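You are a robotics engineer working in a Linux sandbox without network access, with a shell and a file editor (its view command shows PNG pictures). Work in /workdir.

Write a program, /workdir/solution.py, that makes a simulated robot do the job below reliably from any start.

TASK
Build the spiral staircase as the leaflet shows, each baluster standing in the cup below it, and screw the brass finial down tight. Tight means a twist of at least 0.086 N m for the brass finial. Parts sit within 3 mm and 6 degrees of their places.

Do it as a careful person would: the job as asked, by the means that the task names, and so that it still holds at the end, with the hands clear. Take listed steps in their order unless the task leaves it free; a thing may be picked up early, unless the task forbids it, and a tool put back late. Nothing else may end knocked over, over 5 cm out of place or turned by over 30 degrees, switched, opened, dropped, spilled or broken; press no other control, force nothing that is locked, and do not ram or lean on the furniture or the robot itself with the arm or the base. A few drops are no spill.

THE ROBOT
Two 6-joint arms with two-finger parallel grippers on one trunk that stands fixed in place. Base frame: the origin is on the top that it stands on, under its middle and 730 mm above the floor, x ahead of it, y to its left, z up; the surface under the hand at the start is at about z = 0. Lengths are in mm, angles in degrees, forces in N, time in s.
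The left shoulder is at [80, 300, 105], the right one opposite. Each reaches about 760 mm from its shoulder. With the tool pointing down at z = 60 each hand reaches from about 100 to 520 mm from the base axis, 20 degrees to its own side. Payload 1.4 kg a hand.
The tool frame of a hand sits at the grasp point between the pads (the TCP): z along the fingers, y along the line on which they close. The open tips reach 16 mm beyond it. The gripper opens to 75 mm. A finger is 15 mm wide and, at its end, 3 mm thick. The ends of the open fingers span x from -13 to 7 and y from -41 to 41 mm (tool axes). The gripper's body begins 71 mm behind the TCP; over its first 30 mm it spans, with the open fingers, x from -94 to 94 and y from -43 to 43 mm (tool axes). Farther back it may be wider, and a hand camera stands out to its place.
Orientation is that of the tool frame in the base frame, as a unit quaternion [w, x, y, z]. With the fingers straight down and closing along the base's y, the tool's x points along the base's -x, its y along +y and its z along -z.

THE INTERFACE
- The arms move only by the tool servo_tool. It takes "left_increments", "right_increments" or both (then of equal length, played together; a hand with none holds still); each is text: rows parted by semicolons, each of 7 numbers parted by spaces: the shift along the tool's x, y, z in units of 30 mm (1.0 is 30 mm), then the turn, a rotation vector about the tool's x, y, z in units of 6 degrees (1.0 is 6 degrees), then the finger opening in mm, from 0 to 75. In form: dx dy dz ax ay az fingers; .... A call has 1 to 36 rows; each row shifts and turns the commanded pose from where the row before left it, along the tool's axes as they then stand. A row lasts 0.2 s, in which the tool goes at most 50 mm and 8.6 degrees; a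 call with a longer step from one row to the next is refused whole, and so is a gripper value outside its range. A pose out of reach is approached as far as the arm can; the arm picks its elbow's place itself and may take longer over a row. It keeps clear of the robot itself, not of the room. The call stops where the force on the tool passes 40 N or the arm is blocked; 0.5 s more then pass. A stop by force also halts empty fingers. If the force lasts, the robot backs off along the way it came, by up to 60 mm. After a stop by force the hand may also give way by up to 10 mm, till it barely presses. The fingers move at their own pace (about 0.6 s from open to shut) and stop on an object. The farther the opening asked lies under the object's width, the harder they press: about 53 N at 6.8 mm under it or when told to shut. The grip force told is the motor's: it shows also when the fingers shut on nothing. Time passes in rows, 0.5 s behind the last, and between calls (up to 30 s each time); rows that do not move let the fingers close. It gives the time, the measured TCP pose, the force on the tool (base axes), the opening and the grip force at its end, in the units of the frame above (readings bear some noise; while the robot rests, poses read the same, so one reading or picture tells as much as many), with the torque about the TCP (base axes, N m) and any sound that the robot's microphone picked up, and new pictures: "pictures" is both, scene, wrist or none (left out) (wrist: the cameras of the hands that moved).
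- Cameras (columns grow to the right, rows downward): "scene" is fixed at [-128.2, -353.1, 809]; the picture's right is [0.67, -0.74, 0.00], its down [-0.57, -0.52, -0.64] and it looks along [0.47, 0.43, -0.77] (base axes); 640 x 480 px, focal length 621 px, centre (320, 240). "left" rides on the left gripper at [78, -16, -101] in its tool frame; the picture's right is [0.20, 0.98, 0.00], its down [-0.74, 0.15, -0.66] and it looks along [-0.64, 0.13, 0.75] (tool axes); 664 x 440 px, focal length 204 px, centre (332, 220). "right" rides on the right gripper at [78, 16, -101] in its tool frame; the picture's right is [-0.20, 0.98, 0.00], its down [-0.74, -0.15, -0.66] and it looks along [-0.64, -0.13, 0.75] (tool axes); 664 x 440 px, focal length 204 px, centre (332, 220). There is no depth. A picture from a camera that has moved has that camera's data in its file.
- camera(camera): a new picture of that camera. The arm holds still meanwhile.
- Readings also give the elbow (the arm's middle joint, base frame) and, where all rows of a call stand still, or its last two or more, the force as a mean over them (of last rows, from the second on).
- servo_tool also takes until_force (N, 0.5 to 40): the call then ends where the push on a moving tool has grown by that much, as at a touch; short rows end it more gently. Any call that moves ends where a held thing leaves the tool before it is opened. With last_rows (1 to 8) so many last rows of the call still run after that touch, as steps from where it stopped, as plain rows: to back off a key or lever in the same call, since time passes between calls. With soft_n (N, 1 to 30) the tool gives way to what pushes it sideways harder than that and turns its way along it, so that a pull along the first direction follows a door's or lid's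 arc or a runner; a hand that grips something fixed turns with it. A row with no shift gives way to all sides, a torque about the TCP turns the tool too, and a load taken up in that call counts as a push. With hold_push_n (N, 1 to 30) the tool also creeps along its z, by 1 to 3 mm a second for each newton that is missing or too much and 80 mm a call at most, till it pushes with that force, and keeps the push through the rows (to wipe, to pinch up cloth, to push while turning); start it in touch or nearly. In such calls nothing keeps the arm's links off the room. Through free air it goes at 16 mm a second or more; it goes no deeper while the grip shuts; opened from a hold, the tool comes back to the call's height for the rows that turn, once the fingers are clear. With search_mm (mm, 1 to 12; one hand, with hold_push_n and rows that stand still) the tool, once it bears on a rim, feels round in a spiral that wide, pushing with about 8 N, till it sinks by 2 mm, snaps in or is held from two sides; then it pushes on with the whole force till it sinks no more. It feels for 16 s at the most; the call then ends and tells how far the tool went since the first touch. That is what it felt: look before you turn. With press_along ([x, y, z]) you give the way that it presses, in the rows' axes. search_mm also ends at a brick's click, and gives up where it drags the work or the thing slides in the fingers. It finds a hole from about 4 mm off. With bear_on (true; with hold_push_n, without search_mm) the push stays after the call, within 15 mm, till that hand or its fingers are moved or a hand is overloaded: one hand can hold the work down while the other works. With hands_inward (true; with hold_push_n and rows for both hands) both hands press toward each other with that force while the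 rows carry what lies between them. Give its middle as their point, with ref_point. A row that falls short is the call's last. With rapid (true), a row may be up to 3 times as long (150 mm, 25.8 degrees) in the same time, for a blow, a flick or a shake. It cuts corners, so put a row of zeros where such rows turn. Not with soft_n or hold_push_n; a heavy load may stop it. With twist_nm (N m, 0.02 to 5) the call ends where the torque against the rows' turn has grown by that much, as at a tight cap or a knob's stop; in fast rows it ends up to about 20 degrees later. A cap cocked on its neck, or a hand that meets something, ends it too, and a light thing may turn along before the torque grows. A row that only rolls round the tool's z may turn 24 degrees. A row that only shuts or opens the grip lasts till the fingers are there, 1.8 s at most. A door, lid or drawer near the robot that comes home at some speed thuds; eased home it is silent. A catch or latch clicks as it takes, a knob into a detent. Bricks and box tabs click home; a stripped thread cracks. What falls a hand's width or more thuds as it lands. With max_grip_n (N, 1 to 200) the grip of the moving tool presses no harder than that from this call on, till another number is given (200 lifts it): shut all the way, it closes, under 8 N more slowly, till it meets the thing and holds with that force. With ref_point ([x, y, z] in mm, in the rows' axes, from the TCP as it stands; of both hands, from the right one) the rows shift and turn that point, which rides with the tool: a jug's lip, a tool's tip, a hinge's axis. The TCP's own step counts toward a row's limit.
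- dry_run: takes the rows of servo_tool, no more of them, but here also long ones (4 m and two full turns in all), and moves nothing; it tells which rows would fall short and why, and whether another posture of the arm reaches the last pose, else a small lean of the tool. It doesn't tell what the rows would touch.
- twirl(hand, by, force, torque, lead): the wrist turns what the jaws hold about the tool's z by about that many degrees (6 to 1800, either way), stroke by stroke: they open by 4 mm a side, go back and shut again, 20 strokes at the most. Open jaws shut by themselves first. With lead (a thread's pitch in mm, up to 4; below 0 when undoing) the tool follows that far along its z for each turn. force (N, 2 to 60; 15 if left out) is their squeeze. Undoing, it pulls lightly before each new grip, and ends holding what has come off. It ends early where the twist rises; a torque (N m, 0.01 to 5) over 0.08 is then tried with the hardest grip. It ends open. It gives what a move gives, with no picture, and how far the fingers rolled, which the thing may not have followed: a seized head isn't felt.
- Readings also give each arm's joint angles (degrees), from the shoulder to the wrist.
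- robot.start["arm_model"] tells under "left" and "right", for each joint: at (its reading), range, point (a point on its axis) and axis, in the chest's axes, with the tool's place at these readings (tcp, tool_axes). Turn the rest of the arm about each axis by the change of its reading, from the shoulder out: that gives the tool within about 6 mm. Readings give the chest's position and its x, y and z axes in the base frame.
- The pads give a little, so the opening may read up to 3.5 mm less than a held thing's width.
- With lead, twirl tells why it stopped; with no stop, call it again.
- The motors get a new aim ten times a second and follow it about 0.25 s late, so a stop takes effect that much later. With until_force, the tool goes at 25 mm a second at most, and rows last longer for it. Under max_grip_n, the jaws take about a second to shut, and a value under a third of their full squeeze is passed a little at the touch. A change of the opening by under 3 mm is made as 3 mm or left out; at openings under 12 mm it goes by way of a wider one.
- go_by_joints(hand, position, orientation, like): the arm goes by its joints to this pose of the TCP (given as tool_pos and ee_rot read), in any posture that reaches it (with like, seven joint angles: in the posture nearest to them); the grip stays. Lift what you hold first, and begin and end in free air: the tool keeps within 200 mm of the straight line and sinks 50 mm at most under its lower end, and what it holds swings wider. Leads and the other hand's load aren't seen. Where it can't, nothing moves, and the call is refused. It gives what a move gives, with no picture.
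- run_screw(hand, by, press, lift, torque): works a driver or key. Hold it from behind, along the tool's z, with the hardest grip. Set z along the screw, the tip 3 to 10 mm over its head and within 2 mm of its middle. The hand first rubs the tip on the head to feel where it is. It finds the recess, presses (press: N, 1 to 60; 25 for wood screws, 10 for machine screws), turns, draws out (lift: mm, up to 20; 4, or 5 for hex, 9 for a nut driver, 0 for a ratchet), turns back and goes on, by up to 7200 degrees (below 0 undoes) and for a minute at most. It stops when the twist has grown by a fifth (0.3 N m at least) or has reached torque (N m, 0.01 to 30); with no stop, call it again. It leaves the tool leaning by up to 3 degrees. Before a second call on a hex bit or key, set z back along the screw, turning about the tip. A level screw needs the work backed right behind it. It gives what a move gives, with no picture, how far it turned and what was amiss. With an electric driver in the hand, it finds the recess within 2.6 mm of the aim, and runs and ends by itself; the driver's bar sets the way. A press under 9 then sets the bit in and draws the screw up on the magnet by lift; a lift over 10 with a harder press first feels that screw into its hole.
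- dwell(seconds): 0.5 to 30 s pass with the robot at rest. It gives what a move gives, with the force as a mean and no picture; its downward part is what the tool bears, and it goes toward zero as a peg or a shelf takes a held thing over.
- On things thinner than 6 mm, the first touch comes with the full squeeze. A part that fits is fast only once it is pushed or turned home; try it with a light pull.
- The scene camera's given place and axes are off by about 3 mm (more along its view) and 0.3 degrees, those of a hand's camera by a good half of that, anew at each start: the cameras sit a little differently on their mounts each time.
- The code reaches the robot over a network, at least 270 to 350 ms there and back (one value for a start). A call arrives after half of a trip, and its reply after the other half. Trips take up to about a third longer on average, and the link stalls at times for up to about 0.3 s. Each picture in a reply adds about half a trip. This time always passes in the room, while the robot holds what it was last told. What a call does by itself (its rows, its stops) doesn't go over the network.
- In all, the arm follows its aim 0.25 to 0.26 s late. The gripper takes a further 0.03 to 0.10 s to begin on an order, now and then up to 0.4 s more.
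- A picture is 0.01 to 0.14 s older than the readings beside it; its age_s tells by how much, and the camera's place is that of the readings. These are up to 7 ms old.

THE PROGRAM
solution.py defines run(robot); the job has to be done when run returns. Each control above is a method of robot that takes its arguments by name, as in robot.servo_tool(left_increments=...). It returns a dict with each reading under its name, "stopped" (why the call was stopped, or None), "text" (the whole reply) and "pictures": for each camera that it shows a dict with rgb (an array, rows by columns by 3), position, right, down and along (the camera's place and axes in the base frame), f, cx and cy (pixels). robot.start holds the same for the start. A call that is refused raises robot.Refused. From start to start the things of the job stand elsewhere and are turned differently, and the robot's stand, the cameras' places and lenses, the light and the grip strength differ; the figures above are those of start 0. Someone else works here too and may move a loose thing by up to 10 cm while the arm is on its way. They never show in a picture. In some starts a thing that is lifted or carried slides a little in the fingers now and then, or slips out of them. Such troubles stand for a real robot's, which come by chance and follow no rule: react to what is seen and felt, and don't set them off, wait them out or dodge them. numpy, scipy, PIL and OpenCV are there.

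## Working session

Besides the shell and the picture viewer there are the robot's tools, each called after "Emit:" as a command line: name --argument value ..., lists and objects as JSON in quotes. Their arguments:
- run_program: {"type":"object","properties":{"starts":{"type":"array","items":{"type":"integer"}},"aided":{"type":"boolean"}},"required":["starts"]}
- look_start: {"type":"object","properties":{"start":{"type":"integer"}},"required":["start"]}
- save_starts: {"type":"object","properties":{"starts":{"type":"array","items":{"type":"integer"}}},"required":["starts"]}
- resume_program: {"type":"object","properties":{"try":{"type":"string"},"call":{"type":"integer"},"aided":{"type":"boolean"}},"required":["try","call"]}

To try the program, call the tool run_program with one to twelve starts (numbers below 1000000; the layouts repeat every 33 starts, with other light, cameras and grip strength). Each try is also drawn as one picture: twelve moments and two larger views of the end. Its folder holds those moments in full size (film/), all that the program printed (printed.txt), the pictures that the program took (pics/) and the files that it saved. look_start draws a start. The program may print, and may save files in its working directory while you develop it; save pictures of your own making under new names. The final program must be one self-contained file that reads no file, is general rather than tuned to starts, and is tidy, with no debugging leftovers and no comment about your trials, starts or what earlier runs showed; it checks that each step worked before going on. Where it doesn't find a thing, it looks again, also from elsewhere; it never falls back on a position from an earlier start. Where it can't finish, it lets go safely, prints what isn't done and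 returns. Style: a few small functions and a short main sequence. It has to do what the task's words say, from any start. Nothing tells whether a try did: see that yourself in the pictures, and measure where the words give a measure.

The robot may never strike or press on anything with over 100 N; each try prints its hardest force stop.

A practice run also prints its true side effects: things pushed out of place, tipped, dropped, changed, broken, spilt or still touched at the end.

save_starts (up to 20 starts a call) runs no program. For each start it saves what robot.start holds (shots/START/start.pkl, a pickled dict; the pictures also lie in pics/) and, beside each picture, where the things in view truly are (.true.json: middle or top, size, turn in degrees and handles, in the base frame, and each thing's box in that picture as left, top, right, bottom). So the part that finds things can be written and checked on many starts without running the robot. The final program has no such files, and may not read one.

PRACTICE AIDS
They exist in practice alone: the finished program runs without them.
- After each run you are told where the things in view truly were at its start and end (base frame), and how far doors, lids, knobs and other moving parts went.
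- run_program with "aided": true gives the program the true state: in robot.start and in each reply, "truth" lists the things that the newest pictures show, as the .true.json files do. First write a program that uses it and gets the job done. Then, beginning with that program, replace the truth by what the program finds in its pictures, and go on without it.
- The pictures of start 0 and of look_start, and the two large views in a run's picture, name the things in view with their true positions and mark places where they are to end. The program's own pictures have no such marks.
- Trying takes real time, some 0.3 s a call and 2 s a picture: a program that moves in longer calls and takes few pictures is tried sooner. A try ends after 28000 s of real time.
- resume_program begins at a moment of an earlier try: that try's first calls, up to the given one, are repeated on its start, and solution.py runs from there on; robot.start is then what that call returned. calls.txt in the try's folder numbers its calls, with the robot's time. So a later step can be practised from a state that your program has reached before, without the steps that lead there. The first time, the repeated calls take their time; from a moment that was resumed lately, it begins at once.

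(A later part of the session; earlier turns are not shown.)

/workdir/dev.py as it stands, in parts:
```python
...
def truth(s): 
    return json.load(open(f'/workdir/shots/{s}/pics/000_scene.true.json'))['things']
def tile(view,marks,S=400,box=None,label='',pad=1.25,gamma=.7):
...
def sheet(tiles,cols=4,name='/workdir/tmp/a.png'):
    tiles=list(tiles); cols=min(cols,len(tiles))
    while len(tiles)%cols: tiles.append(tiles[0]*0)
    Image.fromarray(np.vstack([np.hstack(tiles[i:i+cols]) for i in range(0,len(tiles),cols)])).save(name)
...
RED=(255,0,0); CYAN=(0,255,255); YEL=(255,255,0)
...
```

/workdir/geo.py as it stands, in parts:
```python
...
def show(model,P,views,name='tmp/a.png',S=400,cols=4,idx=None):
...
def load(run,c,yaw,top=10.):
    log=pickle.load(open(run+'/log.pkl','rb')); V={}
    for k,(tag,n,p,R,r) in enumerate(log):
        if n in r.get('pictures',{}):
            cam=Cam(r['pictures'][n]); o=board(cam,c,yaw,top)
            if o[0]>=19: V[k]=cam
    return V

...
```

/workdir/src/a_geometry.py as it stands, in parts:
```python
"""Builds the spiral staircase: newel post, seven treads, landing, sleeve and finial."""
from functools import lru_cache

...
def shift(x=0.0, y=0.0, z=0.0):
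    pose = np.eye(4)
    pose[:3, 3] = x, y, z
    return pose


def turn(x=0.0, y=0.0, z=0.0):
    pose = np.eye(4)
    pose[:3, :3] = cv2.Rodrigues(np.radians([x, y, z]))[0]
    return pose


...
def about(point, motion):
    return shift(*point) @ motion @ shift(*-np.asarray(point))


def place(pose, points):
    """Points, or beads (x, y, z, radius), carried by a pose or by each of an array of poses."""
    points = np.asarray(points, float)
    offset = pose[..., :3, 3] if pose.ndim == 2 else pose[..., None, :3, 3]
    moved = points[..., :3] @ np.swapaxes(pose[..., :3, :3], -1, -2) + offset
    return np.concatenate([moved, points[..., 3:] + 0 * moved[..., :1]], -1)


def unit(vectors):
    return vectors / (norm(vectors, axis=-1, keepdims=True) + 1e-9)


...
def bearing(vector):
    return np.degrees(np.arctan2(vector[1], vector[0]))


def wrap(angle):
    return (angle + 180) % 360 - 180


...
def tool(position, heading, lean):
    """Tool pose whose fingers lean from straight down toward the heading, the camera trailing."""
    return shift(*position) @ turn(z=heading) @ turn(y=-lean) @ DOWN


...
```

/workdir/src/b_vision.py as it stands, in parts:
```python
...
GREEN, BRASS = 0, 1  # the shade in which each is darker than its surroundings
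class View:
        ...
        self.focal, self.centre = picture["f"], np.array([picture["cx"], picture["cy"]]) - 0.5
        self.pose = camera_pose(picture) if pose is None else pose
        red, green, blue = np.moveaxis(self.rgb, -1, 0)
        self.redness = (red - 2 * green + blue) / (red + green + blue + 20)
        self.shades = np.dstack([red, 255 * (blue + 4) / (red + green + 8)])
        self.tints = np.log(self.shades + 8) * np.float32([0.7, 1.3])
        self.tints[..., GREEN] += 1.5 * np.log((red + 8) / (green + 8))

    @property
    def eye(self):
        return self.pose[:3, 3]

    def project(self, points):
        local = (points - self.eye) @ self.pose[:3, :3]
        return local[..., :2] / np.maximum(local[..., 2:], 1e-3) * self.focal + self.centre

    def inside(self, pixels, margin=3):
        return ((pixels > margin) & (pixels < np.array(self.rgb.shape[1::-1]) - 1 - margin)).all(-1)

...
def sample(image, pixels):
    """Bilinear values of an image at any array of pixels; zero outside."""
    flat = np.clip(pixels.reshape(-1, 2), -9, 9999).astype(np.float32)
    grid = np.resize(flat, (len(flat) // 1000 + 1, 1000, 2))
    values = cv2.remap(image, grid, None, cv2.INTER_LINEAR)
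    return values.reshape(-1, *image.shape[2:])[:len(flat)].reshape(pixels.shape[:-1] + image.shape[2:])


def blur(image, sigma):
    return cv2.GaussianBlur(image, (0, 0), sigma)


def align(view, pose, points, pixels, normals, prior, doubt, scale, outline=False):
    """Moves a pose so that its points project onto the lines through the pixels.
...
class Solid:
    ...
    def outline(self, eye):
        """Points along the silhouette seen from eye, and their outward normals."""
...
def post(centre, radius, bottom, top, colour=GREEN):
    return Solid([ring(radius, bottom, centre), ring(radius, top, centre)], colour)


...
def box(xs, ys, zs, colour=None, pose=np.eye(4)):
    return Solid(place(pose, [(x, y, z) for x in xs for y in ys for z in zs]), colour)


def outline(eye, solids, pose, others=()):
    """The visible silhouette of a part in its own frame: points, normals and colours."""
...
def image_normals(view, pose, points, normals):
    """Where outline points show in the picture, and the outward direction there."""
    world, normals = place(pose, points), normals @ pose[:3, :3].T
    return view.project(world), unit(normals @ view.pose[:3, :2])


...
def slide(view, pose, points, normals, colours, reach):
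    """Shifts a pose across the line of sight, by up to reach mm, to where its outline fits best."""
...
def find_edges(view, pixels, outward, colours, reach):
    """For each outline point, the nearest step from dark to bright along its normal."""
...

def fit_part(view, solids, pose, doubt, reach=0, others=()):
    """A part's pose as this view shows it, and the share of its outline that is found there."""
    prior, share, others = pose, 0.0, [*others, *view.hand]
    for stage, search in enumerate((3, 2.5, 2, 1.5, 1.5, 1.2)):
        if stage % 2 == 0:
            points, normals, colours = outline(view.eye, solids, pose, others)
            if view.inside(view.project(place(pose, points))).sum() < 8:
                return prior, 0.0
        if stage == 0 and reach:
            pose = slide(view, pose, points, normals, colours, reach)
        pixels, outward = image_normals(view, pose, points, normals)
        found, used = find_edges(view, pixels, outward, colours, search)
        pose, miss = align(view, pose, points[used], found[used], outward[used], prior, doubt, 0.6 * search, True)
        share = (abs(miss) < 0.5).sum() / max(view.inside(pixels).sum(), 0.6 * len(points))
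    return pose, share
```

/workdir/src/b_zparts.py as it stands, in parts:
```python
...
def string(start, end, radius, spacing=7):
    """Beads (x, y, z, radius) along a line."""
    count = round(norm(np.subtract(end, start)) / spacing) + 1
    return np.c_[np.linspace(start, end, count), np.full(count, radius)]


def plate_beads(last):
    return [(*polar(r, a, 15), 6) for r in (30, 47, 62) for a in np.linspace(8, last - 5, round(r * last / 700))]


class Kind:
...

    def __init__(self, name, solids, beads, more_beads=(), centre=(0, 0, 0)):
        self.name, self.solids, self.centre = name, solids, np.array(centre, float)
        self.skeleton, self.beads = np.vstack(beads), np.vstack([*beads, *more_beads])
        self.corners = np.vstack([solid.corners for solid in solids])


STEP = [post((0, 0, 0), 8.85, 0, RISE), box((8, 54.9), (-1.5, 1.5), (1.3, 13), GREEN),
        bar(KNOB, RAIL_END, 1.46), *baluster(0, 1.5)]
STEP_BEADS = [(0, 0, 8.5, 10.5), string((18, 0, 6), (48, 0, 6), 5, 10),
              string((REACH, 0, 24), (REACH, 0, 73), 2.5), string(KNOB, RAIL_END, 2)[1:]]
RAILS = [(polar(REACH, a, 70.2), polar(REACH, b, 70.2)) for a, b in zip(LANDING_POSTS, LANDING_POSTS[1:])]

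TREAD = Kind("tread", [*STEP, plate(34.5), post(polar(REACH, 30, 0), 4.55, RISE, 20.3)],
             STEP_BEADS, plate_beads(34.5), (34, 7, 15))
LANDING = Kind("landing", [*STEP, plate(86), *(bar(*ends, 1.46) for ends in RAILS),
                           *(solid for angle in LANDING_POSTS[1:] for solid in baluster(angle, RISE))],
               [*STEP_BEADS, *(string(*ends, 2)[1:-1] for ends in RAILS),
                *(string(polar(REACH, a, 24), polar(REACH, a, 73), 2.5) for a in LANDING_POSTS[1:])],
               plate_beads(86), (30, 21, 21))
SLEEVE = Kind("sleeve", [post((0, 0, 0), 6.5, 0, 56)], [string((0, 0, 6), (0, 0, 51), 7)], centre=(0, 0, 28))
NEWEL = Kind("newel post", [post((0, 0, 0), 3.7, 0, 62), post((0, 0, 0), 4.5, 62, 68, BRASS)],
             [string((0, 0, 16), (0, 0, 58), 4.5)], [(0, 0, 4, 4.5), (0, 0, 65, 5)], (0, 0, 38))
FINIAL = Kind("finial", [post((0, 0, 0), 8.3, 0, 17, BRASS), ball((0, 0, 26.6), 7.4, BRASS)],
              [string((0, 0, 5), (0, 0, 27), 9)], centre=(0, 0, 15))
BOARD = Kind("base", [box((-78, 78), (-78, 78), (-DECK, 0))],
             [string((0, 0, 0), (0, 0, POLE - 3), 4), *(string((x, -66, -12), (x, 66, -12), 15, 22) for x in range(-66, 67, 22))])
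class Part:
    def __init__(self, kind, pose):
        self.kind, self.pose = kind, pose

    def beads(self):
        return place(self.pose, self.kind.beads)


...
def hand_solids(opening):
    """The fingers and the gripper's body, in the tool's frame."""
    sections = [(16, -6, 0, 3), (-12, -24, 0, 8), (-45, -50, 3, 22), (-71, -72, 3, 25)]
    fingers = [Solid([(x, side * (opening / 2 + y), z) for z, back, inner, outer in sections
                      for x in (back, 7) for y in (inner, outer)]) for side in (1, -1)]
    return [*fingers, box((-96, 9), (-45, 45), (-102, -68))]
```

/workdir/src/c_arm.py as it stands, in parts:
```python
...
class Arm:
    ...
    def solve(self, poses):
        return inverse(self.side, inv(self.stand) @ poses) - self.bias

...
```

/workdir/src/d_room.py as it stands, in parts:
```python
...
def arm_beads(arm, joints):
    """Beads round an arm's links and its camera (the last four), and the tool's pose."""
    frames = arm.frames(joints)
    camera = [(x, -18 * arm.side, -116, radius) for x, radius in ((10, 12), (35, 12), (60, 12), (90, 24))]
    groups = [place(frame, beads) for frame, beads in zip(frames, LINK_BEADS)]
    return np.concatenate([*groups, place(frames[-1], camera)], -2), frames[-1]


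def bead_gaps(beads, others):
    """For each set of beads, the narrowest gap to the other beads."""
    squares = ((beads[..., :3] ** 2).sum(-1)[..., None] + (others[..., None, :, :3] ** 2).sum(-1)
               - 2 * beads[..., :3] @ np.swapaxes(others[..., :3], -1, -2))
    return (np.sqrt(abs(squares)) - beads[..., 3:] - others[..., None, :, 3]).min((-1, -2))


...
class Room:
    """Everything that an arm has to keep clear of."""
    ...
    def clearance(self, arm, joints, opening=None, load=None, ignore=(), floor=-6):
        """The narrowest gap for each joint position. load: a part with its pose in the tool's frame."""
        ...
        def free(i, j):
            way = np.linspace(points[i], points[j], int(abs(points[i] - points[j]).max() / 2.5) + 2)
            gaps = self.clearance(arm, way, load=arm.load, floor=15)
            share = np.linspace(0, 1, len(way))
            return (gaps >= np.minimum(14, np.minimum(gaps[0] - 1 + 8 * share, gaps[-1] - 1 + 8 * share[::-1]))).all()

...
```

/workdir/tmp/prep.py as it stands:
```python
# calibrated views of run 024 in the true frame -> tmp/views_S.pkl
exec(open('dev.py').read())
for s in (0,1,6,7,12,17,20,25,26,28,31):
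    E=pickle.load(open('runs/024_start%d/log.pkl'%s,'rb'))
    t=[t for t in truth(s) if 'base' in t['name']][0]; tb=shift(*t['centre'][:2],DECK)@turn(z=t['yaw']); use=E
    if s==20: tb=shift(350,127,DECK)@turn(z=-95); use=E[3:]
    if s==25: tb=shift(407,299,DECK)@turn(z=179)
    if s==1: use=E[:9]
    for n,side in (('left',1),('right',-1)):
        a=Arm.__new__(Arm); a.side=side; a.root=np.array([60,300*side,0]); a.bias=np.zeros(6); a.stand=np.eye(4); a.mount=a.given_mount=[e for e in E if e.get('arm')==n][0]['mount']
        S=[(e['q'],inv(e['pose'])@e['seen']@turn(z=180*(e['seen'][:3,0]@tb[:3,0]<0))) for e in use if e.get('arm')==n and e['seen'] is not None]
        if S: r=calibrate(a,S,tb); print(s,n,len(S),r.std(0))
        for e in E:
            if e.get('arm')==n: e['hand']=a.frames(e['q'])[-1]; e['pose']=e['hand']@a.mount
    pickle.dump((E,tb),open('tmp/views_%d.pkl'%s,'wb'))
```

View /workdir/tmp/a.png

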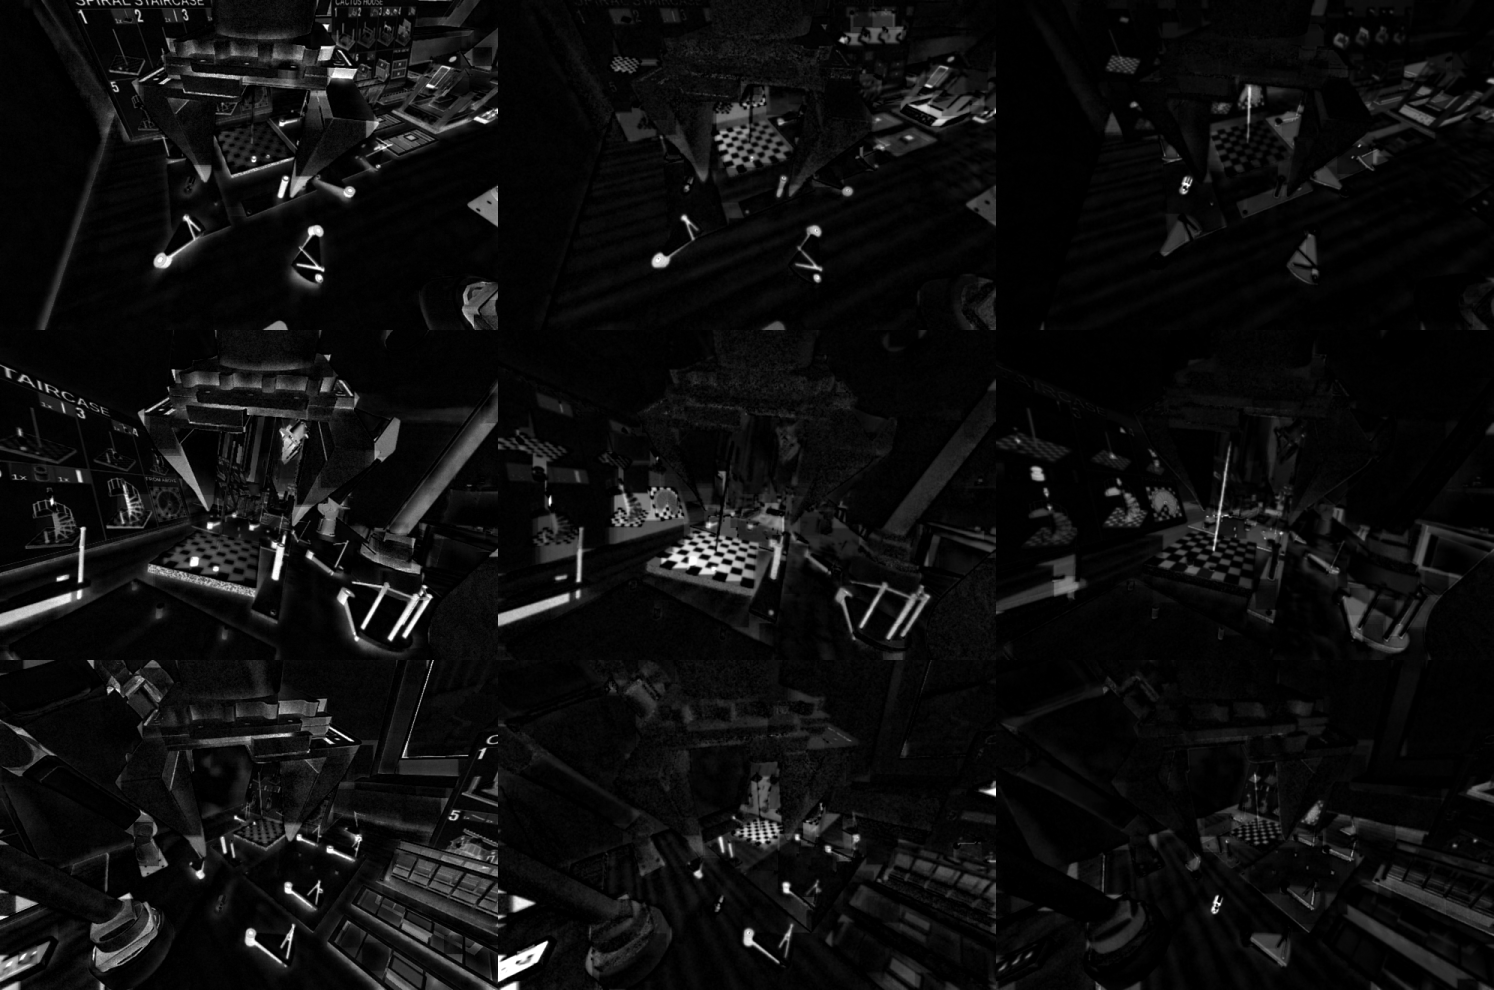

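```bash
cd /workdir; cat > tmp/t.py <<'E'
exec(open('dev.py').read())
def rests(kind):
    hull=ConvexHull(kind.corners); out=[]
    for eq,s in zip(hull.equations,hull.simplices):
        P=hull.points[s]; w=np.linalg.solve((P-kind.centre).T,eq[:3]); area=norm(np.cross(P[1]-P[0],P[2]-P[0]))/2
        if (w>=0).all(): out.append((round(area),-eq[:3],-(eq[:3]@kind.centre+eq[3]),w/w.sum(),P.round()))
    return sorted(out,key=lambda o:-o[0])
for k in (TREAD,LANDING,FINIAL):
    print(k.name)
    for a,up,h,w,P in rests(k)[:8]: print(a,up,'tilt %.1f h %.1f'%(np.degrees(np.arccos(up[2])),h),w,P.tolist())
E
python3 tmp/t.py
```

```text
tread
1972 [ 0.4  -0.75 -0.52] tilt 121.5 h 16.9 [0.09 0.47 0.44] [[60.0, 2.0, 75.0], [51.0, 34.0, 20.0], [-4.0, 8.0, 17.0]]
1848 [-0.12  0.92  0.38] tilt 67.9 h 16.3 [0.14 0.45 0.4 ] [[57.0, -25.0, 57.0], [61.0, -2.0, 2.0], [-0.0, -9.0, 0.0]]
1133 [ 0.59  0.38 -0.71] tilt 135.2 h 30.5 [0.64 0.06 0.3 ] [[-8.0, -4.0, 17.0], [55.0, -25.0, 58.0], [59.0, -1.0, 75.0]]
1117 [-0.06 -0.31  0.95] tilt 18.1 h 12.8 [0.43 0.4  0.17] [[2.0, 9.0, 0.0], [61.0, 2.0, 2.0], [56.0, 39.0, 13.0]]
577 [ 0.45 -0.89  0.  ] tilt 90.0 h 18.1 [0.5  0.12 0.38] [[56.0, 39.0, 17.0], [-4.0, 8.0, 0.0], [-4.0, 8.0, 17.0]]
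259 [-0.96 -0.26 -0.12] tilt 96.7 h 33.2 [0.03 0.67 0.3 ] [[63.0, 1.0, 73.0], [67.0, 13.0, 17.0], [64.0, 22.0, 17.0]]
258 [-0.99 -0.13 -0.09] tilt 95.0 h 33.3 [0.02 0.21 0.78] [[63.0, 0.0, 73.0], [68.0, 4.0, 17.0], [67.0, 13.0, 17.0]]
18 [-0.96 -0.26  0.  ] tilt 90.0 h 33.2 [0.5  0.24 0.26] [[67.0, 13.0, 13.0], [67.0, 13.0, 17.0], [64.0, 22.0, 17.0]]
landing
3220 [ 0.59  0.46 -0.67] tilt 131.8 h 31.2 [0.51 0.23 0.26] [[-6.0, -6.0, 17.0], [55.0, -25.0, 58.0], [8.0, 59.0, 75.0]]
1891 [ 0.98 -0.2  -0.07] tilt 94.3 h 33.7 [0.29 0.12 0.6 ] [[5.0, 68.0, 17.0], [8.0, 60.0, 73.0], [-9.0, 2.0, 17.0]]
1848 [-0.12  0.92  0.38] tilt 67.9 h 31.9 [0.15 0.42 0.44] [[57.0, -25.0, 57.0], [61.0, -2.0, 2.0], [-0.0, -9.0, 0.0]]
1718 [-0.05 -0.21  0.98] tilt 12.6 h 16.5 [0.34 0.31 0.35] [[25.0, 63.0, 13.0], [2.0, 9.0, 0.0], [61.0, 2.0, 2.0]]
603 [-0.75 -0.65 -0.09] tilt 95.3 h 30.2 [0.69 0.19 0.12] [[58.0, 36.0, 17.0], [44.0, 52.0, 17.0], [38.0, 50.0, 73.0]]
601 [-0.92 -0.39 -0.07] tilt 93.9 h 31.0 [0.11 0.78 0.11] [[57.0, 29.0, 73.0], [58.0, 36.0, 17.0], [66.0, 16.0, 17.0]]
finial
19 [-0.99  0.13 -0.  ] tilt 90.0 h 8.3 [0.5  0.12 0.38] [[8.0, 0.0, 17.0], [8.0, -2.0, 0.0], [8.0, -2.0, 17.0]]
19 [-0.99 -0.13  0.  ] tilt 90.0 h 8.3 [0.5  0.12 0.38] [[8.0, 0.0, 17.0], [8.0, 2.0, 0.0], [8.0, 2.0, 17.0]]
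19 [0.38 0.92 0.  ] tilt 90.0 h 8.3 [0.12 0.38 0.5 ] [[-4.0, -7.0, 0.0], [-4.0, -7.0, 17.0], [-2.0, -8.0, 17.0]]
19 [-0.38  0.92  0.  ] tilt 90.0 h 8.3 [0.12 0.5  0.38] [[4.0, -7.0, 0.0], [2.0, -8.0, 17.0], [4.0, -7.0, 17.0]]
19 [ 0.13  0.99 -0.  ] tilt 90.0 h 8.3 [0.5  0.12 0.38] [[-0.0, -8.0, 17.0], [-2.0, -8.0, 0.0], [-2.0, -8.0, 17.0]]
19 [-0.13  0.99 -0.  ] tilt 90.0 h 8.3 [0.5  0.38 0.12] [[-0.0, -8.0, 17.0], [2.0, -8.0, 17.0], [2.0, -8.0, 0.0]]
19 [ 0.61 -0.79  0.  ] tilt 90.0 h 8.3 [0.12 0.5  0.38] [[-4.0, 7.0, 0.0], [-6.0, 6.0, 17.0], [-4.0, 7.0, 17.0]]
19 [ 0.79 -0.61 -0.  ] tilt 90.0 h 8.3 [0.12 0.5  0.38] [[-7.0, 4.0, 0.0], [-6.0, 6.0, 17.0], [-7.0, 4.0, 17.0]]
```

```bash
cd /workdir; python3 - <<'E'
s=open('src/b_vision.py').read()
s=s.replace('''    @property
    def eye(self):''','''    @cached_property
    def marks(self):
        """How much each pixel stands out as green and as brass, and whether the hand leaves it free."""
        red, green, _ = np.moveaxis(self.rgb, -1, 0)
        dark, brass, tinged = (cv2.morphologyEx(blur(image, 0.5), cv2.MORPH_BLACKHAT, np.ones((35, 35)))
                               for image in (*np.moveaxis(self.tints, -1, 0), np.log((red + 8) / (green + 8))))
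        marks = np.clip(np.dstack([np.minimum(dark / 1.3, tinged / 0.3), brass - 0.4, 1 + 0 * dark]), 0, 1)
        marks = blur(0.5 * (marks + cv2.dilate(marks, np.ones((3, 3)))), 0.8)
        for solids, pose in self.hand:
            for solid in solids:
                corners = np.clip(self.project(place(pose, solid.corners)), -9999, 9999).astype(np.int32)
                cv2.fillConvexPoly(marks, cv2.convexHull(corners), 0)
        return marks

    @property
    def eye(self):''')
s=s[:s.index('def fit_part')]+'''def trace(view, solids, pose, doubt, reach=0, others=()):
    """Fits a part's outline in one view: its pose, the share of the outline found, and the edges found."""
    prior, others = pose, [*others, *view.hand]
    for stage, search in enumerate((3, 2.5, 2, 1.5, 1.5, 1.2)):
        if stage % 2 == 0:
            points, normals, colours = outline(view.eye, solids, pose, others)
            if view.inside(view.project(place(pose, points))).sum() < 8:
                return prior, 0.0, None
        if stage == 0 and reach:
            pose = slide(view, pose, points, normals, colours, reach)
        pixels, outward = image_normals(view, pose, points, normals)
        found, used = find_edges(view, pixels, outward, colours, search)
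        edges = points[used], found[used], outward[used]
        pose, miss = align(view, pose, *edges, prior, doubt, 0.6 * search, True)
    share = (abs(miss) < 0.5).sum() / max(view.inside(pixels).sum(), 0.6 * len(points))
    return pose, share, [column[abs(miss) < 1] for column in edges]


def fuse(sightings, poses, doubts, camera_doubt=(2.5, 2.5, 2.5, 0.3, 0.3, 0.3)):
    """Poses that agree best with (view, number of the pose, edges) sightings. The first view sets the frame."""
    views = list(dict.fromkeys(view for view, _, _ in sightings))
    spread = np.r_[np.ravel(doubts), np.tile(camera_doubt, len(views) - 1), np.full(len(sightings), 0.3)]

    def moved(pose, by):
        return shift(*by[:3]) @ about(pose[:3, 3], turn(*by[3:])) @ pose

    def misses(x):
        steps, halos = np.split(x * spread, [-len(sightings)])
        steps = steps.reshape(-1, 6)
        errors = [np.eye(4), *(moved(view.pose, by) @ inv(view.pose) for view, by in zip(views[1:], steps[len(poses):]))]
        found = [((view.project(place(errors[views.index(view)] @ moved(poses[i], steps[i]), points)) - pixels)
                  * normals).sum(1) + halo for (view, i, (points, pixels, normals)), halo in zip(sightings, halos)]
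        return np.r_[np.arcsinh(np.concatenate(found) / 0.4) * 0.6, x]

    steps = least_squares(misses, 0 * spread, method="lm", max_nfev=12 * len(spread)).x * spread
    return [moved(pose, steps[6 * i:6 * i + 6]) for i, pose in enumerate(poses)]


'''
open('src/b_vision.py','w').write(s)
s=open('src/a_geometry.py').read()
s=s.replace("from functools import lru_cache","from functools import cached_property, lru_cache")
open('src/a_geometry.py','w').write(s)
s=open('src/b_zparts.py').read()
s=s.replace('''    def __init__(self, name, solids, beads, more_beads=(), centre=(0, 0, 0)):
        self.name, self.solids, self.centre = name, solids, np.array(centre, float)
''','''    def __init__(self, name, solids, beads, more_beads=(), ups=((1, 0, 0),)):
        self.name, self.solids, self.colour = name, solids, solids[0].colour
''').replace('''for solid in solids])


STEP''','''for solid in solids])
        self.rests = [self.resting(np.array(up, float)) for up in [(0, 0, 1), *ups]]

    def resting(self, up):
        """The pose in which it lies on the table with a direction up and its first bead over the origin."""
        pose = turn(*unit(np.cross(up, (0, 0, 1))) * np.degrees(np.arccos(unit(up)[2])))
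        return shift(*-place(pose, self.beads[0])[:2], -place(pose, self.corners)[:, 2].min()) @ pose


STEP''')
s=s.replace("plate_beads(34.5), (34, 7, 15))","plate_beads(34.5), [(-6, -30, 95), (40, -75, -52), (-12, 92, 38), (59, 38, -71)])")
s=s.replace("plate_beads(86), (30, 21, 21))","plate_beads(86), [(-5, -19, 98), (59, 46, -67), (98, -20, -7), (-12, 92, 38), (-84, -53, -8)])")
s=s.replace(", centre=(0, 0, 28))",")").replace(", (0, 0, 38))",")").replace(",\n              [string((0, 0, 5), (0, 0, 27), 9)], centre=(0, 0, 15))",",\n              [string((0, 0, 5), (0, 0, 27), 9)])")
s=s.replace("box((-96, 9), (-45, 45), (-102, -68))]","box((-96, 9), (-45, 45), (-102, -68)), post((-44, 0, 0), 32, -135, -100, None)]")
open('src/b_zparts.py','w').write(s)
E
cat > src/e_find.py <<'E'
# ---------------------------------------------------------------- finding the loose parts

def presence(views, points, colour):
    """How well the views agree that there is something of a colour at each point."""
    total = 0
    for view in views:
        weight = np.minimum(300 / norm(points - view.eye, axis=-1, keepdims=True), 1.2) ** 2
        total = total + weight * sample(view.marks, view.project(points))
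    return total[..., colour] / (total[..., 2] + 0.2)


def spots(views, middle, extent, colour, count):
    """The places just over the table where a colour shows most."""
    steps = np.arange(-extent, extent, 3.0)
    grid = np.stack(np.meshgrid(middle[0] + steps, middle[1] + steps, [12.0]), -1)[:, :, 0]
    found = blur(presence(views, grid, colour), 1)
    peaks = (found == cv2.dilate(found, np.ones((9, 9)))) & (found > 0.15)
    return grid[peaks][np.argsort(-found[peaks])[:count]]


def match(views, kind, spot, rests):
    """The pose near a spot in which a part's skeleton lies best on its colour, and how well."""
    poses = np.array([shift(*spot[:2], 2) @ turn(z=yaw) @ rest for rest in rests for yaw in range(0, 360, 8)])
    dice = np.random.default_rng(0)
    for size in (1, 1, 0.7, 0.5, 0.3, 0):
        scores = presence(views, place(poses, kind.skeleton[:, :3]), kind.colour).mean(1)
        best = poses[np.argsort(-scores)[:4]]
        poses = np.array([*best, *(shift(*dice.normal(0, [2, 2, 1.5]) * size) @ pose
                                   @ about(kind.skeleton[0, :3], turn(*dice.normal(0, 3.5 * size, 3)))
                                   for pose in best for _ in range(40 * (size > 0)))])
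    return best[0], scores.max()


def verify(views, kind, pose):
    """Refines a pose by the outline in the nearest views; also tells what share of the outline they show."""
    middle = place(pose, kind.skeleton[:, :3])
    clear = [sample(view.marks, view.project(middle))[:, 2].mean() ** 3 / norm(view.eye - middle[0]) for view in views]
    fits = [(view, *trace(view, kind.solids, pose, [3, 3, 3, 3, 3, 3], 6)) for view in np.take(views, np.argsort(clear)[:-6:-1])]
    fits = [fit for fit in sorted(fits, key=lambda fit: -fit[2])[:3] if fit[2] > 0.2]
    if not fits:
        return pose, 0.0
    return fuse([(view, 0, edges) for view, _, _, edges in fits], [pose], [[4, 4, 4, 5, 5, 5]])[0], np.mean([fit[2] for fit in fits])


E
cat > tmp/det.py <<'E'
exec(open('dev.py').read())
CEN={'stair tread':(TREAD,(29.5,6.4,36.5)),'stair landing':(LANDING,(29.5,21,36.5)),'pole sleeve':(SLEEVE,(0,0,28)),'newel post':(NEWEL,(0,0,34)),'brass finial':(FINIAL,(0,0,17))}
for s in map(int,sys.argv[1:]):
    E,tb=views(s); V=[e['view'] for e in E if e['tag']!='scene']; T=[t for t in truth(s) if t['name'] in CEN]; t0=time.time(); print('start',s,len(T)); hit=set()
    for colour,kinds,n in ((GREEN,(LANDING,TREAD,SLEEVE,NEWEL),26),(BRASS,(FINIAL,),6)):
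      for sp in spots(V,(330,tb[1,3]),420,colour,n):
        row=''
        for k in kinds:
            P,sc=match(V,k,sp,k.rests[:2] if k in(TREAD,LANDING,FINIAL) else k.rests[:1]); 
            if sc<.25: continue
            P,sh=verify(V,k,P); m=''
            for i,t in enumerate(T):
                d=place(P,CEN[t['name']][1])-t['centre']
                if CEN[t['name']][0] is k and norm(d)<12: m='* %s %.0f'%(d.round(),wrap(bearing(P[:3,0])-t['yaw'])); hit.add(i)
            row+=' | %s %.2f %.2f%s'%(k.name[:2],sc,sh,m)
        if row: print(sp[:2].round(),'%.2f'%presence(V,sp[None],colour)[0],row)
    print('missed',[(t['name'],t['centre']) for i,t in enumerate(T) if i not in hit],round(time.time()-t0))
E
python3 tmp/det.py 0 7
```

```text
start 0 11
[444.  -4.] 0.97  | la 0.35 0.34 | tr 0.67 0.77* [ 4. -0. -0.] 0 | sl 0.66 0.52 | ne 0.57 0.25
[264.  -4.] 0.91  | la 0.38 0.26 | tr 0.62 0.94* [ 4. -2. -0.] 0 | sl 0.64 0.34 | ne 0.54 0.30
[399. 329.] 0.94  | la 0.34 0.35 | tr 0.71 0.86* [-3.  0. -0.] 1 | sl 0.59 0.32 | ne 0.57 0.33
[351.  -4.] 0.94  | la 0.37 0.39 | tr 0.67 0.94* [ 2. -2. -1.] 0 | sl 0.67 0.46 | ne 0.60 0.27
[243. 119.] 0.91  | la 0.41 0.00 | tr 0.49 0.26 | sl 0.90 0.91* [ 1. -4. -2.] 99 | ne 0.89 0.52
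[144.  65.] 0.84  | la 0.68 0.95* [-1. -1.  1.] 1 | tr 0.67 0.89 | sl 0.59 0.69 | ne 0.49 0.50
[315. 137.] 0.90  | la 0.44 0.23 | tr 0.45 0.00 | sl 0.66 0.42 | ne 0.64 0.39
[ 216. -160.] 0.83  | la 0.29 0.43 | tr 0.53 0.90* [ 2. -2. -0.] 1 | sl 0.62 0.70 | ne 0.61 0.48
[315. 104.] 0.82  | la 0.47 0.33 | tr 0.64 0.27 | sl 0.54 0.24 | ne 0.52 0.29
[ 594. -157.] 0.77  | tr 0.29 0.83* [ 4.  2. -1.] -0 | sl 0.37 0.31 | ne 0.33 0.30
[ 132. -109.] 0.75  | tr 0.56 0.98* [ 1. -2. -1.] 1 | sl 0.54 0.55 | ne 0.52 0.35
[345. 113.] 0.58  | la 0.36 0.00 | tr 0.45 0.27 | sl 0.45 0.33 | ne 0.43 0.22
[351.  71.] 0.56  | la 0.40 0.23 | tr 0.53 0.24 | sl 0.43 0.32 | ne 0.43 0.00
[318.  68.] 0.58  | la 0.44 0.21 | tr 0.53 0.27 | sl 0.44 0.28 | ne 0.42 0.24
[369.  95.] 0.54  | la 0.44 0.20 | tr 0.52 0.26 | sl 0.43 0.23 | ne 0.43 0.27
[ 48. 254.] 0.55  | la 0.25 0.24 | tr 0.34 0.45 | sl 0.42 0.48 | ne 0.39 0.48
[429. 281.] 0.65  | la 0.30 0.35 | tr 0.44 0.23 | sl 0.44 0.33 | ne 0.48 0.60
[390.  77.] 0.52  | la 0.37 0.00 | tr 0.39 0.00 | sl 0.41 0.28 | ne 0.39 0.28
[ 90. -58.] 0.69  | sl 0.34 0.46 | ne 0.27 0.23
[138. 104.] 0.62  | la 0.36 0.58* [ 0. -0. -0.] 1 | tr 0.49 0.45 | sl 0.35 0.37 | ne 0.33 0.40
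[609. -97.] 0.57  | sl 0.28 0.59 | ne 0.27 0.49
[ 273. -124.] 0.62  | la 0.25 0.31 | tr 0.42 0.56 | sl 0.33 0.34 | ne 0.31 0.26
[81. 89.] 0.56  | tr 0.43 0.49 | sl 0.77 0.74 | ne 0.79 0.65
[390. 116.] 0.48  | la 0.46 0.20 | tr 0.45 0.23 | sl 0.39 0.46 | ne 0.38 0.46
[282. 179.] 0.46  | la 0.43 0.21 | tr 0.60 0.34 | sl 0.33 0.40 | ne 0.32 0.46
[501.  -4.] 0.45  | la 0.37 0.21 | tr 0.47 0.26 | sl 0.32 0.23 | ne 0.31 0.30
[237. 221.] 0.93  | fi 0.90 0.53* [-1.  2.  2.] -75
[ 234. -145.] 0.49  | fi 0.55 0.44
[ 597. -139.] 0.52  | fi 0.48 0.70
[465. -52.] 0.44  | fi 0.43 0.41
[375. 125.] 0.55  | fi 0.88 0.37
[405. 275.] 0.43  | fi 0.36 0.32
missed [('newel post', [242.0, 70.0, 39.0])] 23
start 7 11
[159. 103.] 0.96  | la 0.32 0.21 | tr 0.58 0.93* [-2.  3. -2.] -1 | sl 0.69 0.72 | ne 0.57 0.53
[444.  -5.] 0.95  | la 0.28 0.41 | tr 0.59 0.92* [-1. -0.  0.] -1 | sl 0.59 0.41 | ne 0.53 0.00
[354.  -2.] 0.93  | la 0.37 0.41 | tr 0.67 0.93* [-0.  0.  0.] -1 | sl 0.67 0.49 | ne 0.57 0.32
[207. 328.] 0.95  | la 0.32 0.46 | tr 0.74 0.97* [ 1.  2. -0.] -0 | sl 0.75 0.62 | ne 0.70 0.26
[243. 121.] 0.96  | la 0.28 0.00 | tr 0.53 0.40 | sl 0.94 0.91* [-0.  1. -0.] 93 | ne 0.94 0.59
[195.  -2.] 0.80  | la 0.33 0.33 | tr 0.54 0.93* [-1. -1. -2.] 0 | sl 0.60 0.55 | ne 0.51 0.40
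[339. 136.] 0.88  | tr 0.33 0.23 | sl 0.64 0.47 | ne 0.60 0.32
[483. 283.] 0.81  | la 0.54 0.96* [ 1. -0.  0.] -0 | tr 0.47 0.75 | sl 0.51 0.57 | ne 0.50 0.30
[ 447. -155.] 0.74  | tr 0.33 0.93* [ 2.  1. -5.] -0 | sl 0.48 0.54 | ne 0.43 0.28
[339. 100.] 0.78  | la 0.26 0.00 | tr 0.34 0.21 | sl 0.48 0.27 | ne 0.46 0.00
[249.  28.] 0.79  | tr 0.34 0.25 | sl 0.34 0.55 | ne 0.29 0.31
[ 261. -170.] 0.65  | tr 0.46 0.89* [ 2. -2.  1.] -0 | sl 0.60 0.83 | ne 0.63 0.40
[108. 139.] 0.73  | tr 0.34 0.29 | sl 0.63 0.41 | ne 0.56 0.42
[ 87. 211.] 0.56  | la 0.28 0.00 | tr 0.39 0.24 | sl 0.56 0.52 | ne 0.56 0.46
[ 60. 253.] 0.52  | la 0.27 0.00 | tr 0.34 0.28 | sl 0.48 0.25 | ne 0.45 0.30
[ 48. 274.] 0.51  | la 0.27 0.22 | tr 0.40 0.32 | sl 0.45 0.44 | ne 0.42 0.39
[ 222. -116.] 0.62  | tr 0.41 0.35* [ 0.  1. -4.] -154 | sl 0.26 0.34 | ne 0.26 0.27
[468. -95.] 0.57  | tr 0.32 0.31 | sl 0.27 0.37
[ 87. 250.] 0.51  | tr 0.36 0.29 | sl 0.51 0.38 | ne 0.51 0.42
[222. 283.] 0.63  | tr 0.40 0.00 | sl 0.61 0.47 | ne 0.72 0.54
[ 330. -278.] 0.43  | tr 0.28 0.51 | sl 0.38 0.60 | ne 0.35 0.39
[  90. -200.] 0.42  | sl 0.35 0.50 | ne 0.35 0.35
[243.  70.] 0.50  | la 0.30 0.25 | tr 0.57 0.38 | sl 0.89 0.42 | ne 0.91 0.73* [-0.  1. -3.] 117
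[ 429. -227.] 0.46  | tr 0.28 0.43 | sl 0.32 0.48 | ne 0.32 0.29
[  60. -194.] 0.39  | tr 0.26 0.29 | sl 0.28 0.00 | ne 0.28 0.00
[ 39. 208.] 0.46  | la 0.36 0.31 | tr 0.36 0.37 | sl 0.45 0.41 | ne 0.45 0.53
[327. 274.] 0.83  | fi 0.85 0.76* [ 2.  1. -1.] -38
[ 462. -143.] 0.35  | fi 0.41 0.42
[ 459. -122.] 0.36  | fi 0.42 0.37
missed [] 21
```

```bash
cd /workdir; cat > tmp/t.py <<'E'
exec(open('dev.py').read())
T=[];T2=[]
for s in (0,1,6,12,25,26):
    E,tb=views(s); V=[e['view'] for e in E]; y0=tb[1,3]
    X,Y=np.meshgrid(np.arange(760,-100,-4.),np.arange(y0+450,y0-550,-4.),indexing='ij'); P=np.dstack([X,Y,0*X])
    tot=0; col=0
    for v in V:
        r,g,b=np.moveaxis(v.rgb,-1,0); w=np.log((r+8)/(b+8)); u=v.project(P); m=sample(v.marks,u)[...,2]
        m=m*np.minimum(v.eye[2]/norm(P-v.eye,axis=-1),.7)**3
        tot=tot+m; col=col+m*np.clip((sample(w,u)-.2)/.2,0,1)
    T.append(np.dstack([col/(tot+1e-3)*255,col/(tot+1e-3)*255,np.where(tot<.02,255,col/(tot+1e-3)*255)]).astype('uint8'))
sheet([cv2.resize(t,None,fx=1.7,fy=1.7) for t in T],3)
E
python3 tmp/t.py
```

```text
(no output)
```

View /workdir/tmp/a.png

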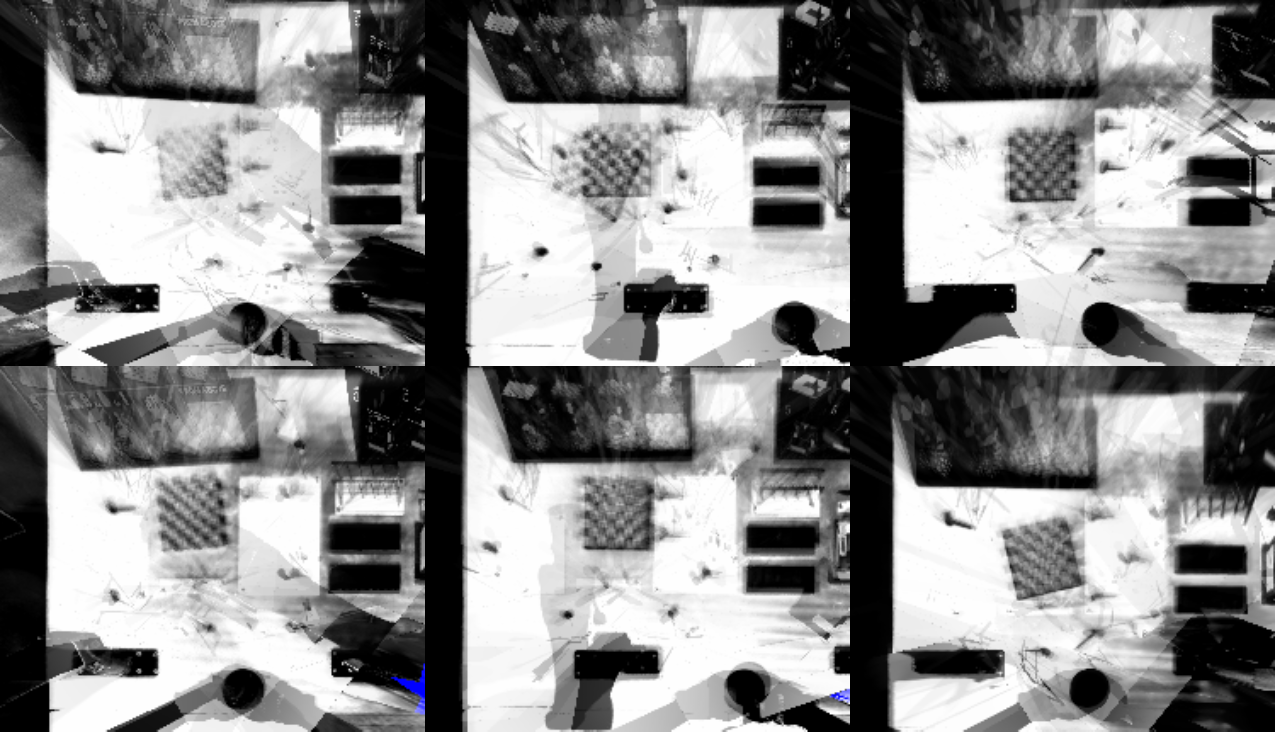

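```bash
cd /workdir
cat > tmp/t.py <<'E'
exec(open('dev.py').read())
for s,idx in ((26,(13,14,15,21,22,23)),(6,(7,8,9,10,11,12,13))):
    class R: start=pickle.load(open('shots/%d/start.pkl'%s,'rb'))
    room=Room(R); E,tb=views(s); room.parts=[Part(BOARD,tb)]
    for i in idx:
        e=E[i]; a=room.left if e['arm']=='left' else room.right
        b,p=arm_beads(a,e['aim']); print(s,i,e['arm'],p[:3,3],e['aim'],(e['q']-e['aim']).round(1),'clear',room.clearance(a,e['aim']),'self',bead_gaps(b[15:],b[:6]).round(),bead_gaps(b[12:15],b[:6]).round(),bead_gaps(b[15:],b[6:12]).round())
E
python3 tmp/t.py; sed -n '35,38p;53,56p' runs/024_start26/calls.txt
```

```text
26 13 left [139.18  94.28 244.17] [ 81.93 -18.86  94.18  83.91 118.69  51.7 ] [ 0.2  0.1 -0.1 -0.   0.   0.2] clear [72.44] self 142.0 162.0 75.0
26 14 left [123.44  38.58 169.54] [ 92.   -3.8 100.5  80.7 129.7  84.5] [0. 0. 0. 0. 0. 0.] clear [72.84] self 198.0 160.0 77.0
26 15 right [ 227.42 -329.52  220.  ] [-10.   -27.33 102.75  82.58  90.     0.  ] [ 0.6  0.   0.4 -0.3  0.3  0.4] clear [48.46] self 48.0 156.0 65.0
26 21 right [189.2  -23.82 110.1 ] [ 61.47 -25.53 138.63  18.73  81.72  -7.34] [ 0.   0.3  0.1 -0.   0.1  0. ] clear [62.03] self 62.0 146.0 64.0
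26 22 right [263.29 -12.71 142.27] [ 65.86  -6.56 114.64  36.43 122.94  37.32] [-0.1  0.1 -0.   0.2  0.1 -0. ] clear [70.56] self 176.0 197.0 74.0
26 23 right [142.06  32.07 155.02] [ 89.2   0.6 101.9  57.1 129.9  60.1] [0. 0. 0. 0. 0. 0.] clear [42.04] self 214.0 188.0 77.0
6 7 left [278.02 141.85 110.92] [ 24.69 -29.62 138.41  30.08  65.12 -25.72] [-0.2 -0.2  0.3  0.   0.1 -0.1] clear [28.83] self 41.0 134.0 64.0
6 8 left [272.02 134.59 231.45] [ 43.36  -6.32  86.02  81.88 109.12  44.54] [ 0.  -0.1  0.5 -0.1  0.1  0.1] clear [76.79] self 141.0 173.0 72.0
6 9 left [253.21 212.73 107.25] [ 44.37 -31.78 136.14  52.62 127.55  55.12] [ 0.  -0.1  0.6 -0.5  0.  -0. ] clear [40.85] self 71.0 106.0 77.0
6 10 left [297.47  81.41 131.39] [ 47.3  -10.34 116.63  40.32 104.37  20.64] [-0.3 -0.7  0.5  3.3  2.2  2. ] clear [27.17] self 124.0 191.0 69.0
6 11 left [221.4  118.8  223.03] [ 47.81 -14.46  94.88  75.74  88.2   -4.06] [-0.   0.1  0.4 -0.1  0.1  0.1] clear [73.66] self 74.0 172.0 64.0
6 12 left [337.04  57.97 126.43] [ 53.13   5.96 102.8   49.81 129.31  58.21] [-0.  -0.1  0.6 -0.2 -0.1  0.1] clear [31.82] self 231.0 195.0 77.0
6 13 left [311.01  15.82 122.46] [ 60.52  22.01  81.82  76.26 132.04  90.15] [-0.   0.2  0.3 -0.4 -0.   0.1] clear [67.03] self 247.0 181.0 77.0
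35 91.4 s servo_tool
36 91.7 s camera
37 93.6 s servo_tool
38 94.0 s camera
53 139.9 s servo_tool
54 140.2 s camera
55 142.3 s servo_tool
56 142.6 s camera
```

```bash
cd /workdir; cat > tmp/t.py <<'E'
exec(open('dev.py').read())
T=[]
for s in (0,6,7,12,17,20,26,28,31):
    E,tb=views(s); Ls=[e for e in E if e.get('arm')=='left']; sc=[e for e in E if e['tag']=='scene'][0]['view']
    R=[e for e in E if e.get('arm')=='right' and e['tag']=='sweep'][-1]
    for H in (tool((250,300,250),0,35),R['hand']):
        pts=np.vstack([place(H,so.outline(place(inv(H),sc.eye))[0]) for so in hand_solids(75)])
        u=sc.project(pts)
        if sc.inside(u).mean()>.95: T.append((abs(unit(sc.eye-H[:3,3])@H[:3,0])*600/norm(sc.eye-H[:3,3]),tile(sc,[(pts[::2],RED)],330,label=s,pad=1.5,gamma=.5)))
T.sort(key=lambda t:-t[0]); sheet([t[1] for t in T[:8]],4)
E
python3 tmp/t.py
```

```text
Traceback (most recent call last):
  File "/workdir/tmp/t.py", line 5, in <module>
    R=[e for e in E if e.get('arm')=='right' and e['tag']=='sweep'][-1]
      ~~~~~~~~~~~~~~~~~~~~~~~~~~~~~~~~~~~~~~~~~~~~~~~~~~~~~~~~~~~~~^^^^
IndexError: list index out of range
```

View /workdir/tmp/a.png

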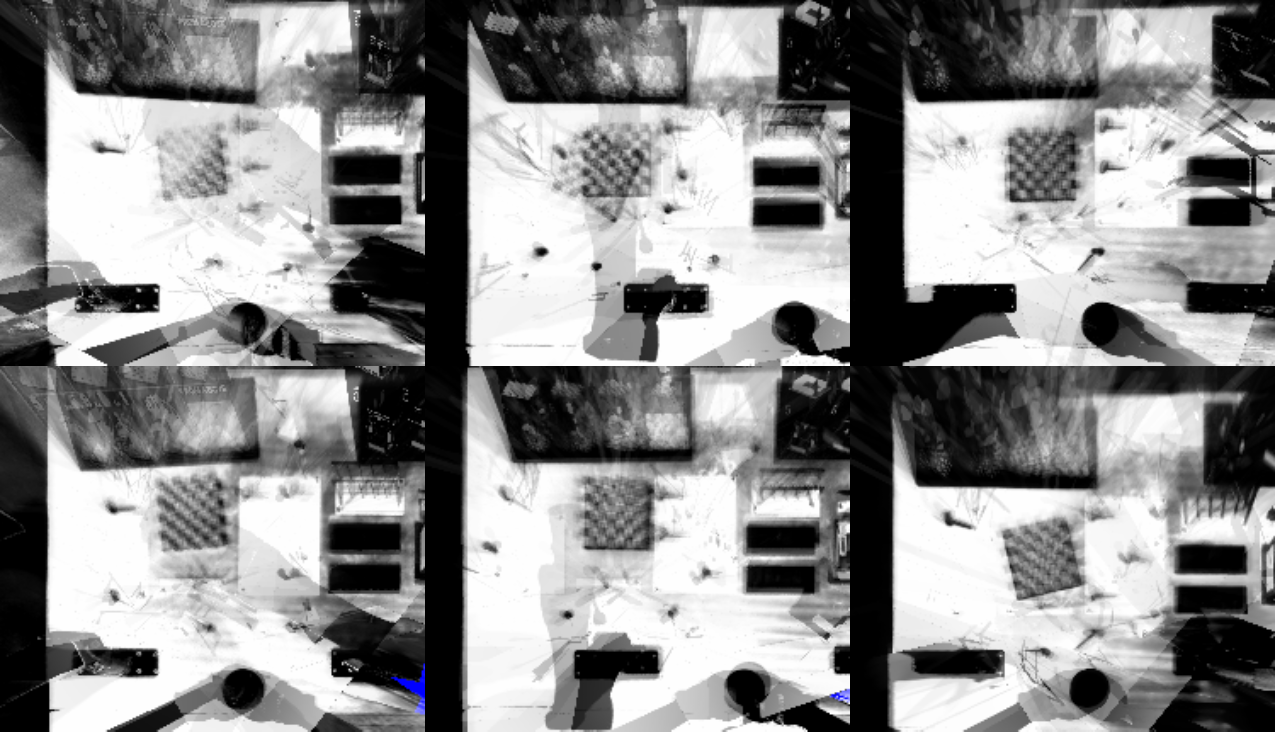

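```bash
cd /workdir; sed -i "s/R=\[e for e in E if e.get('arm')=='right' and e\['tag'\]=='sweep'\]\[-1\]/R=E[[e['tag'] for e in E].index('scene')-1]/" tmp/t.py; python3 tmp/t.py && echo drawn
```

```text
drawn
```

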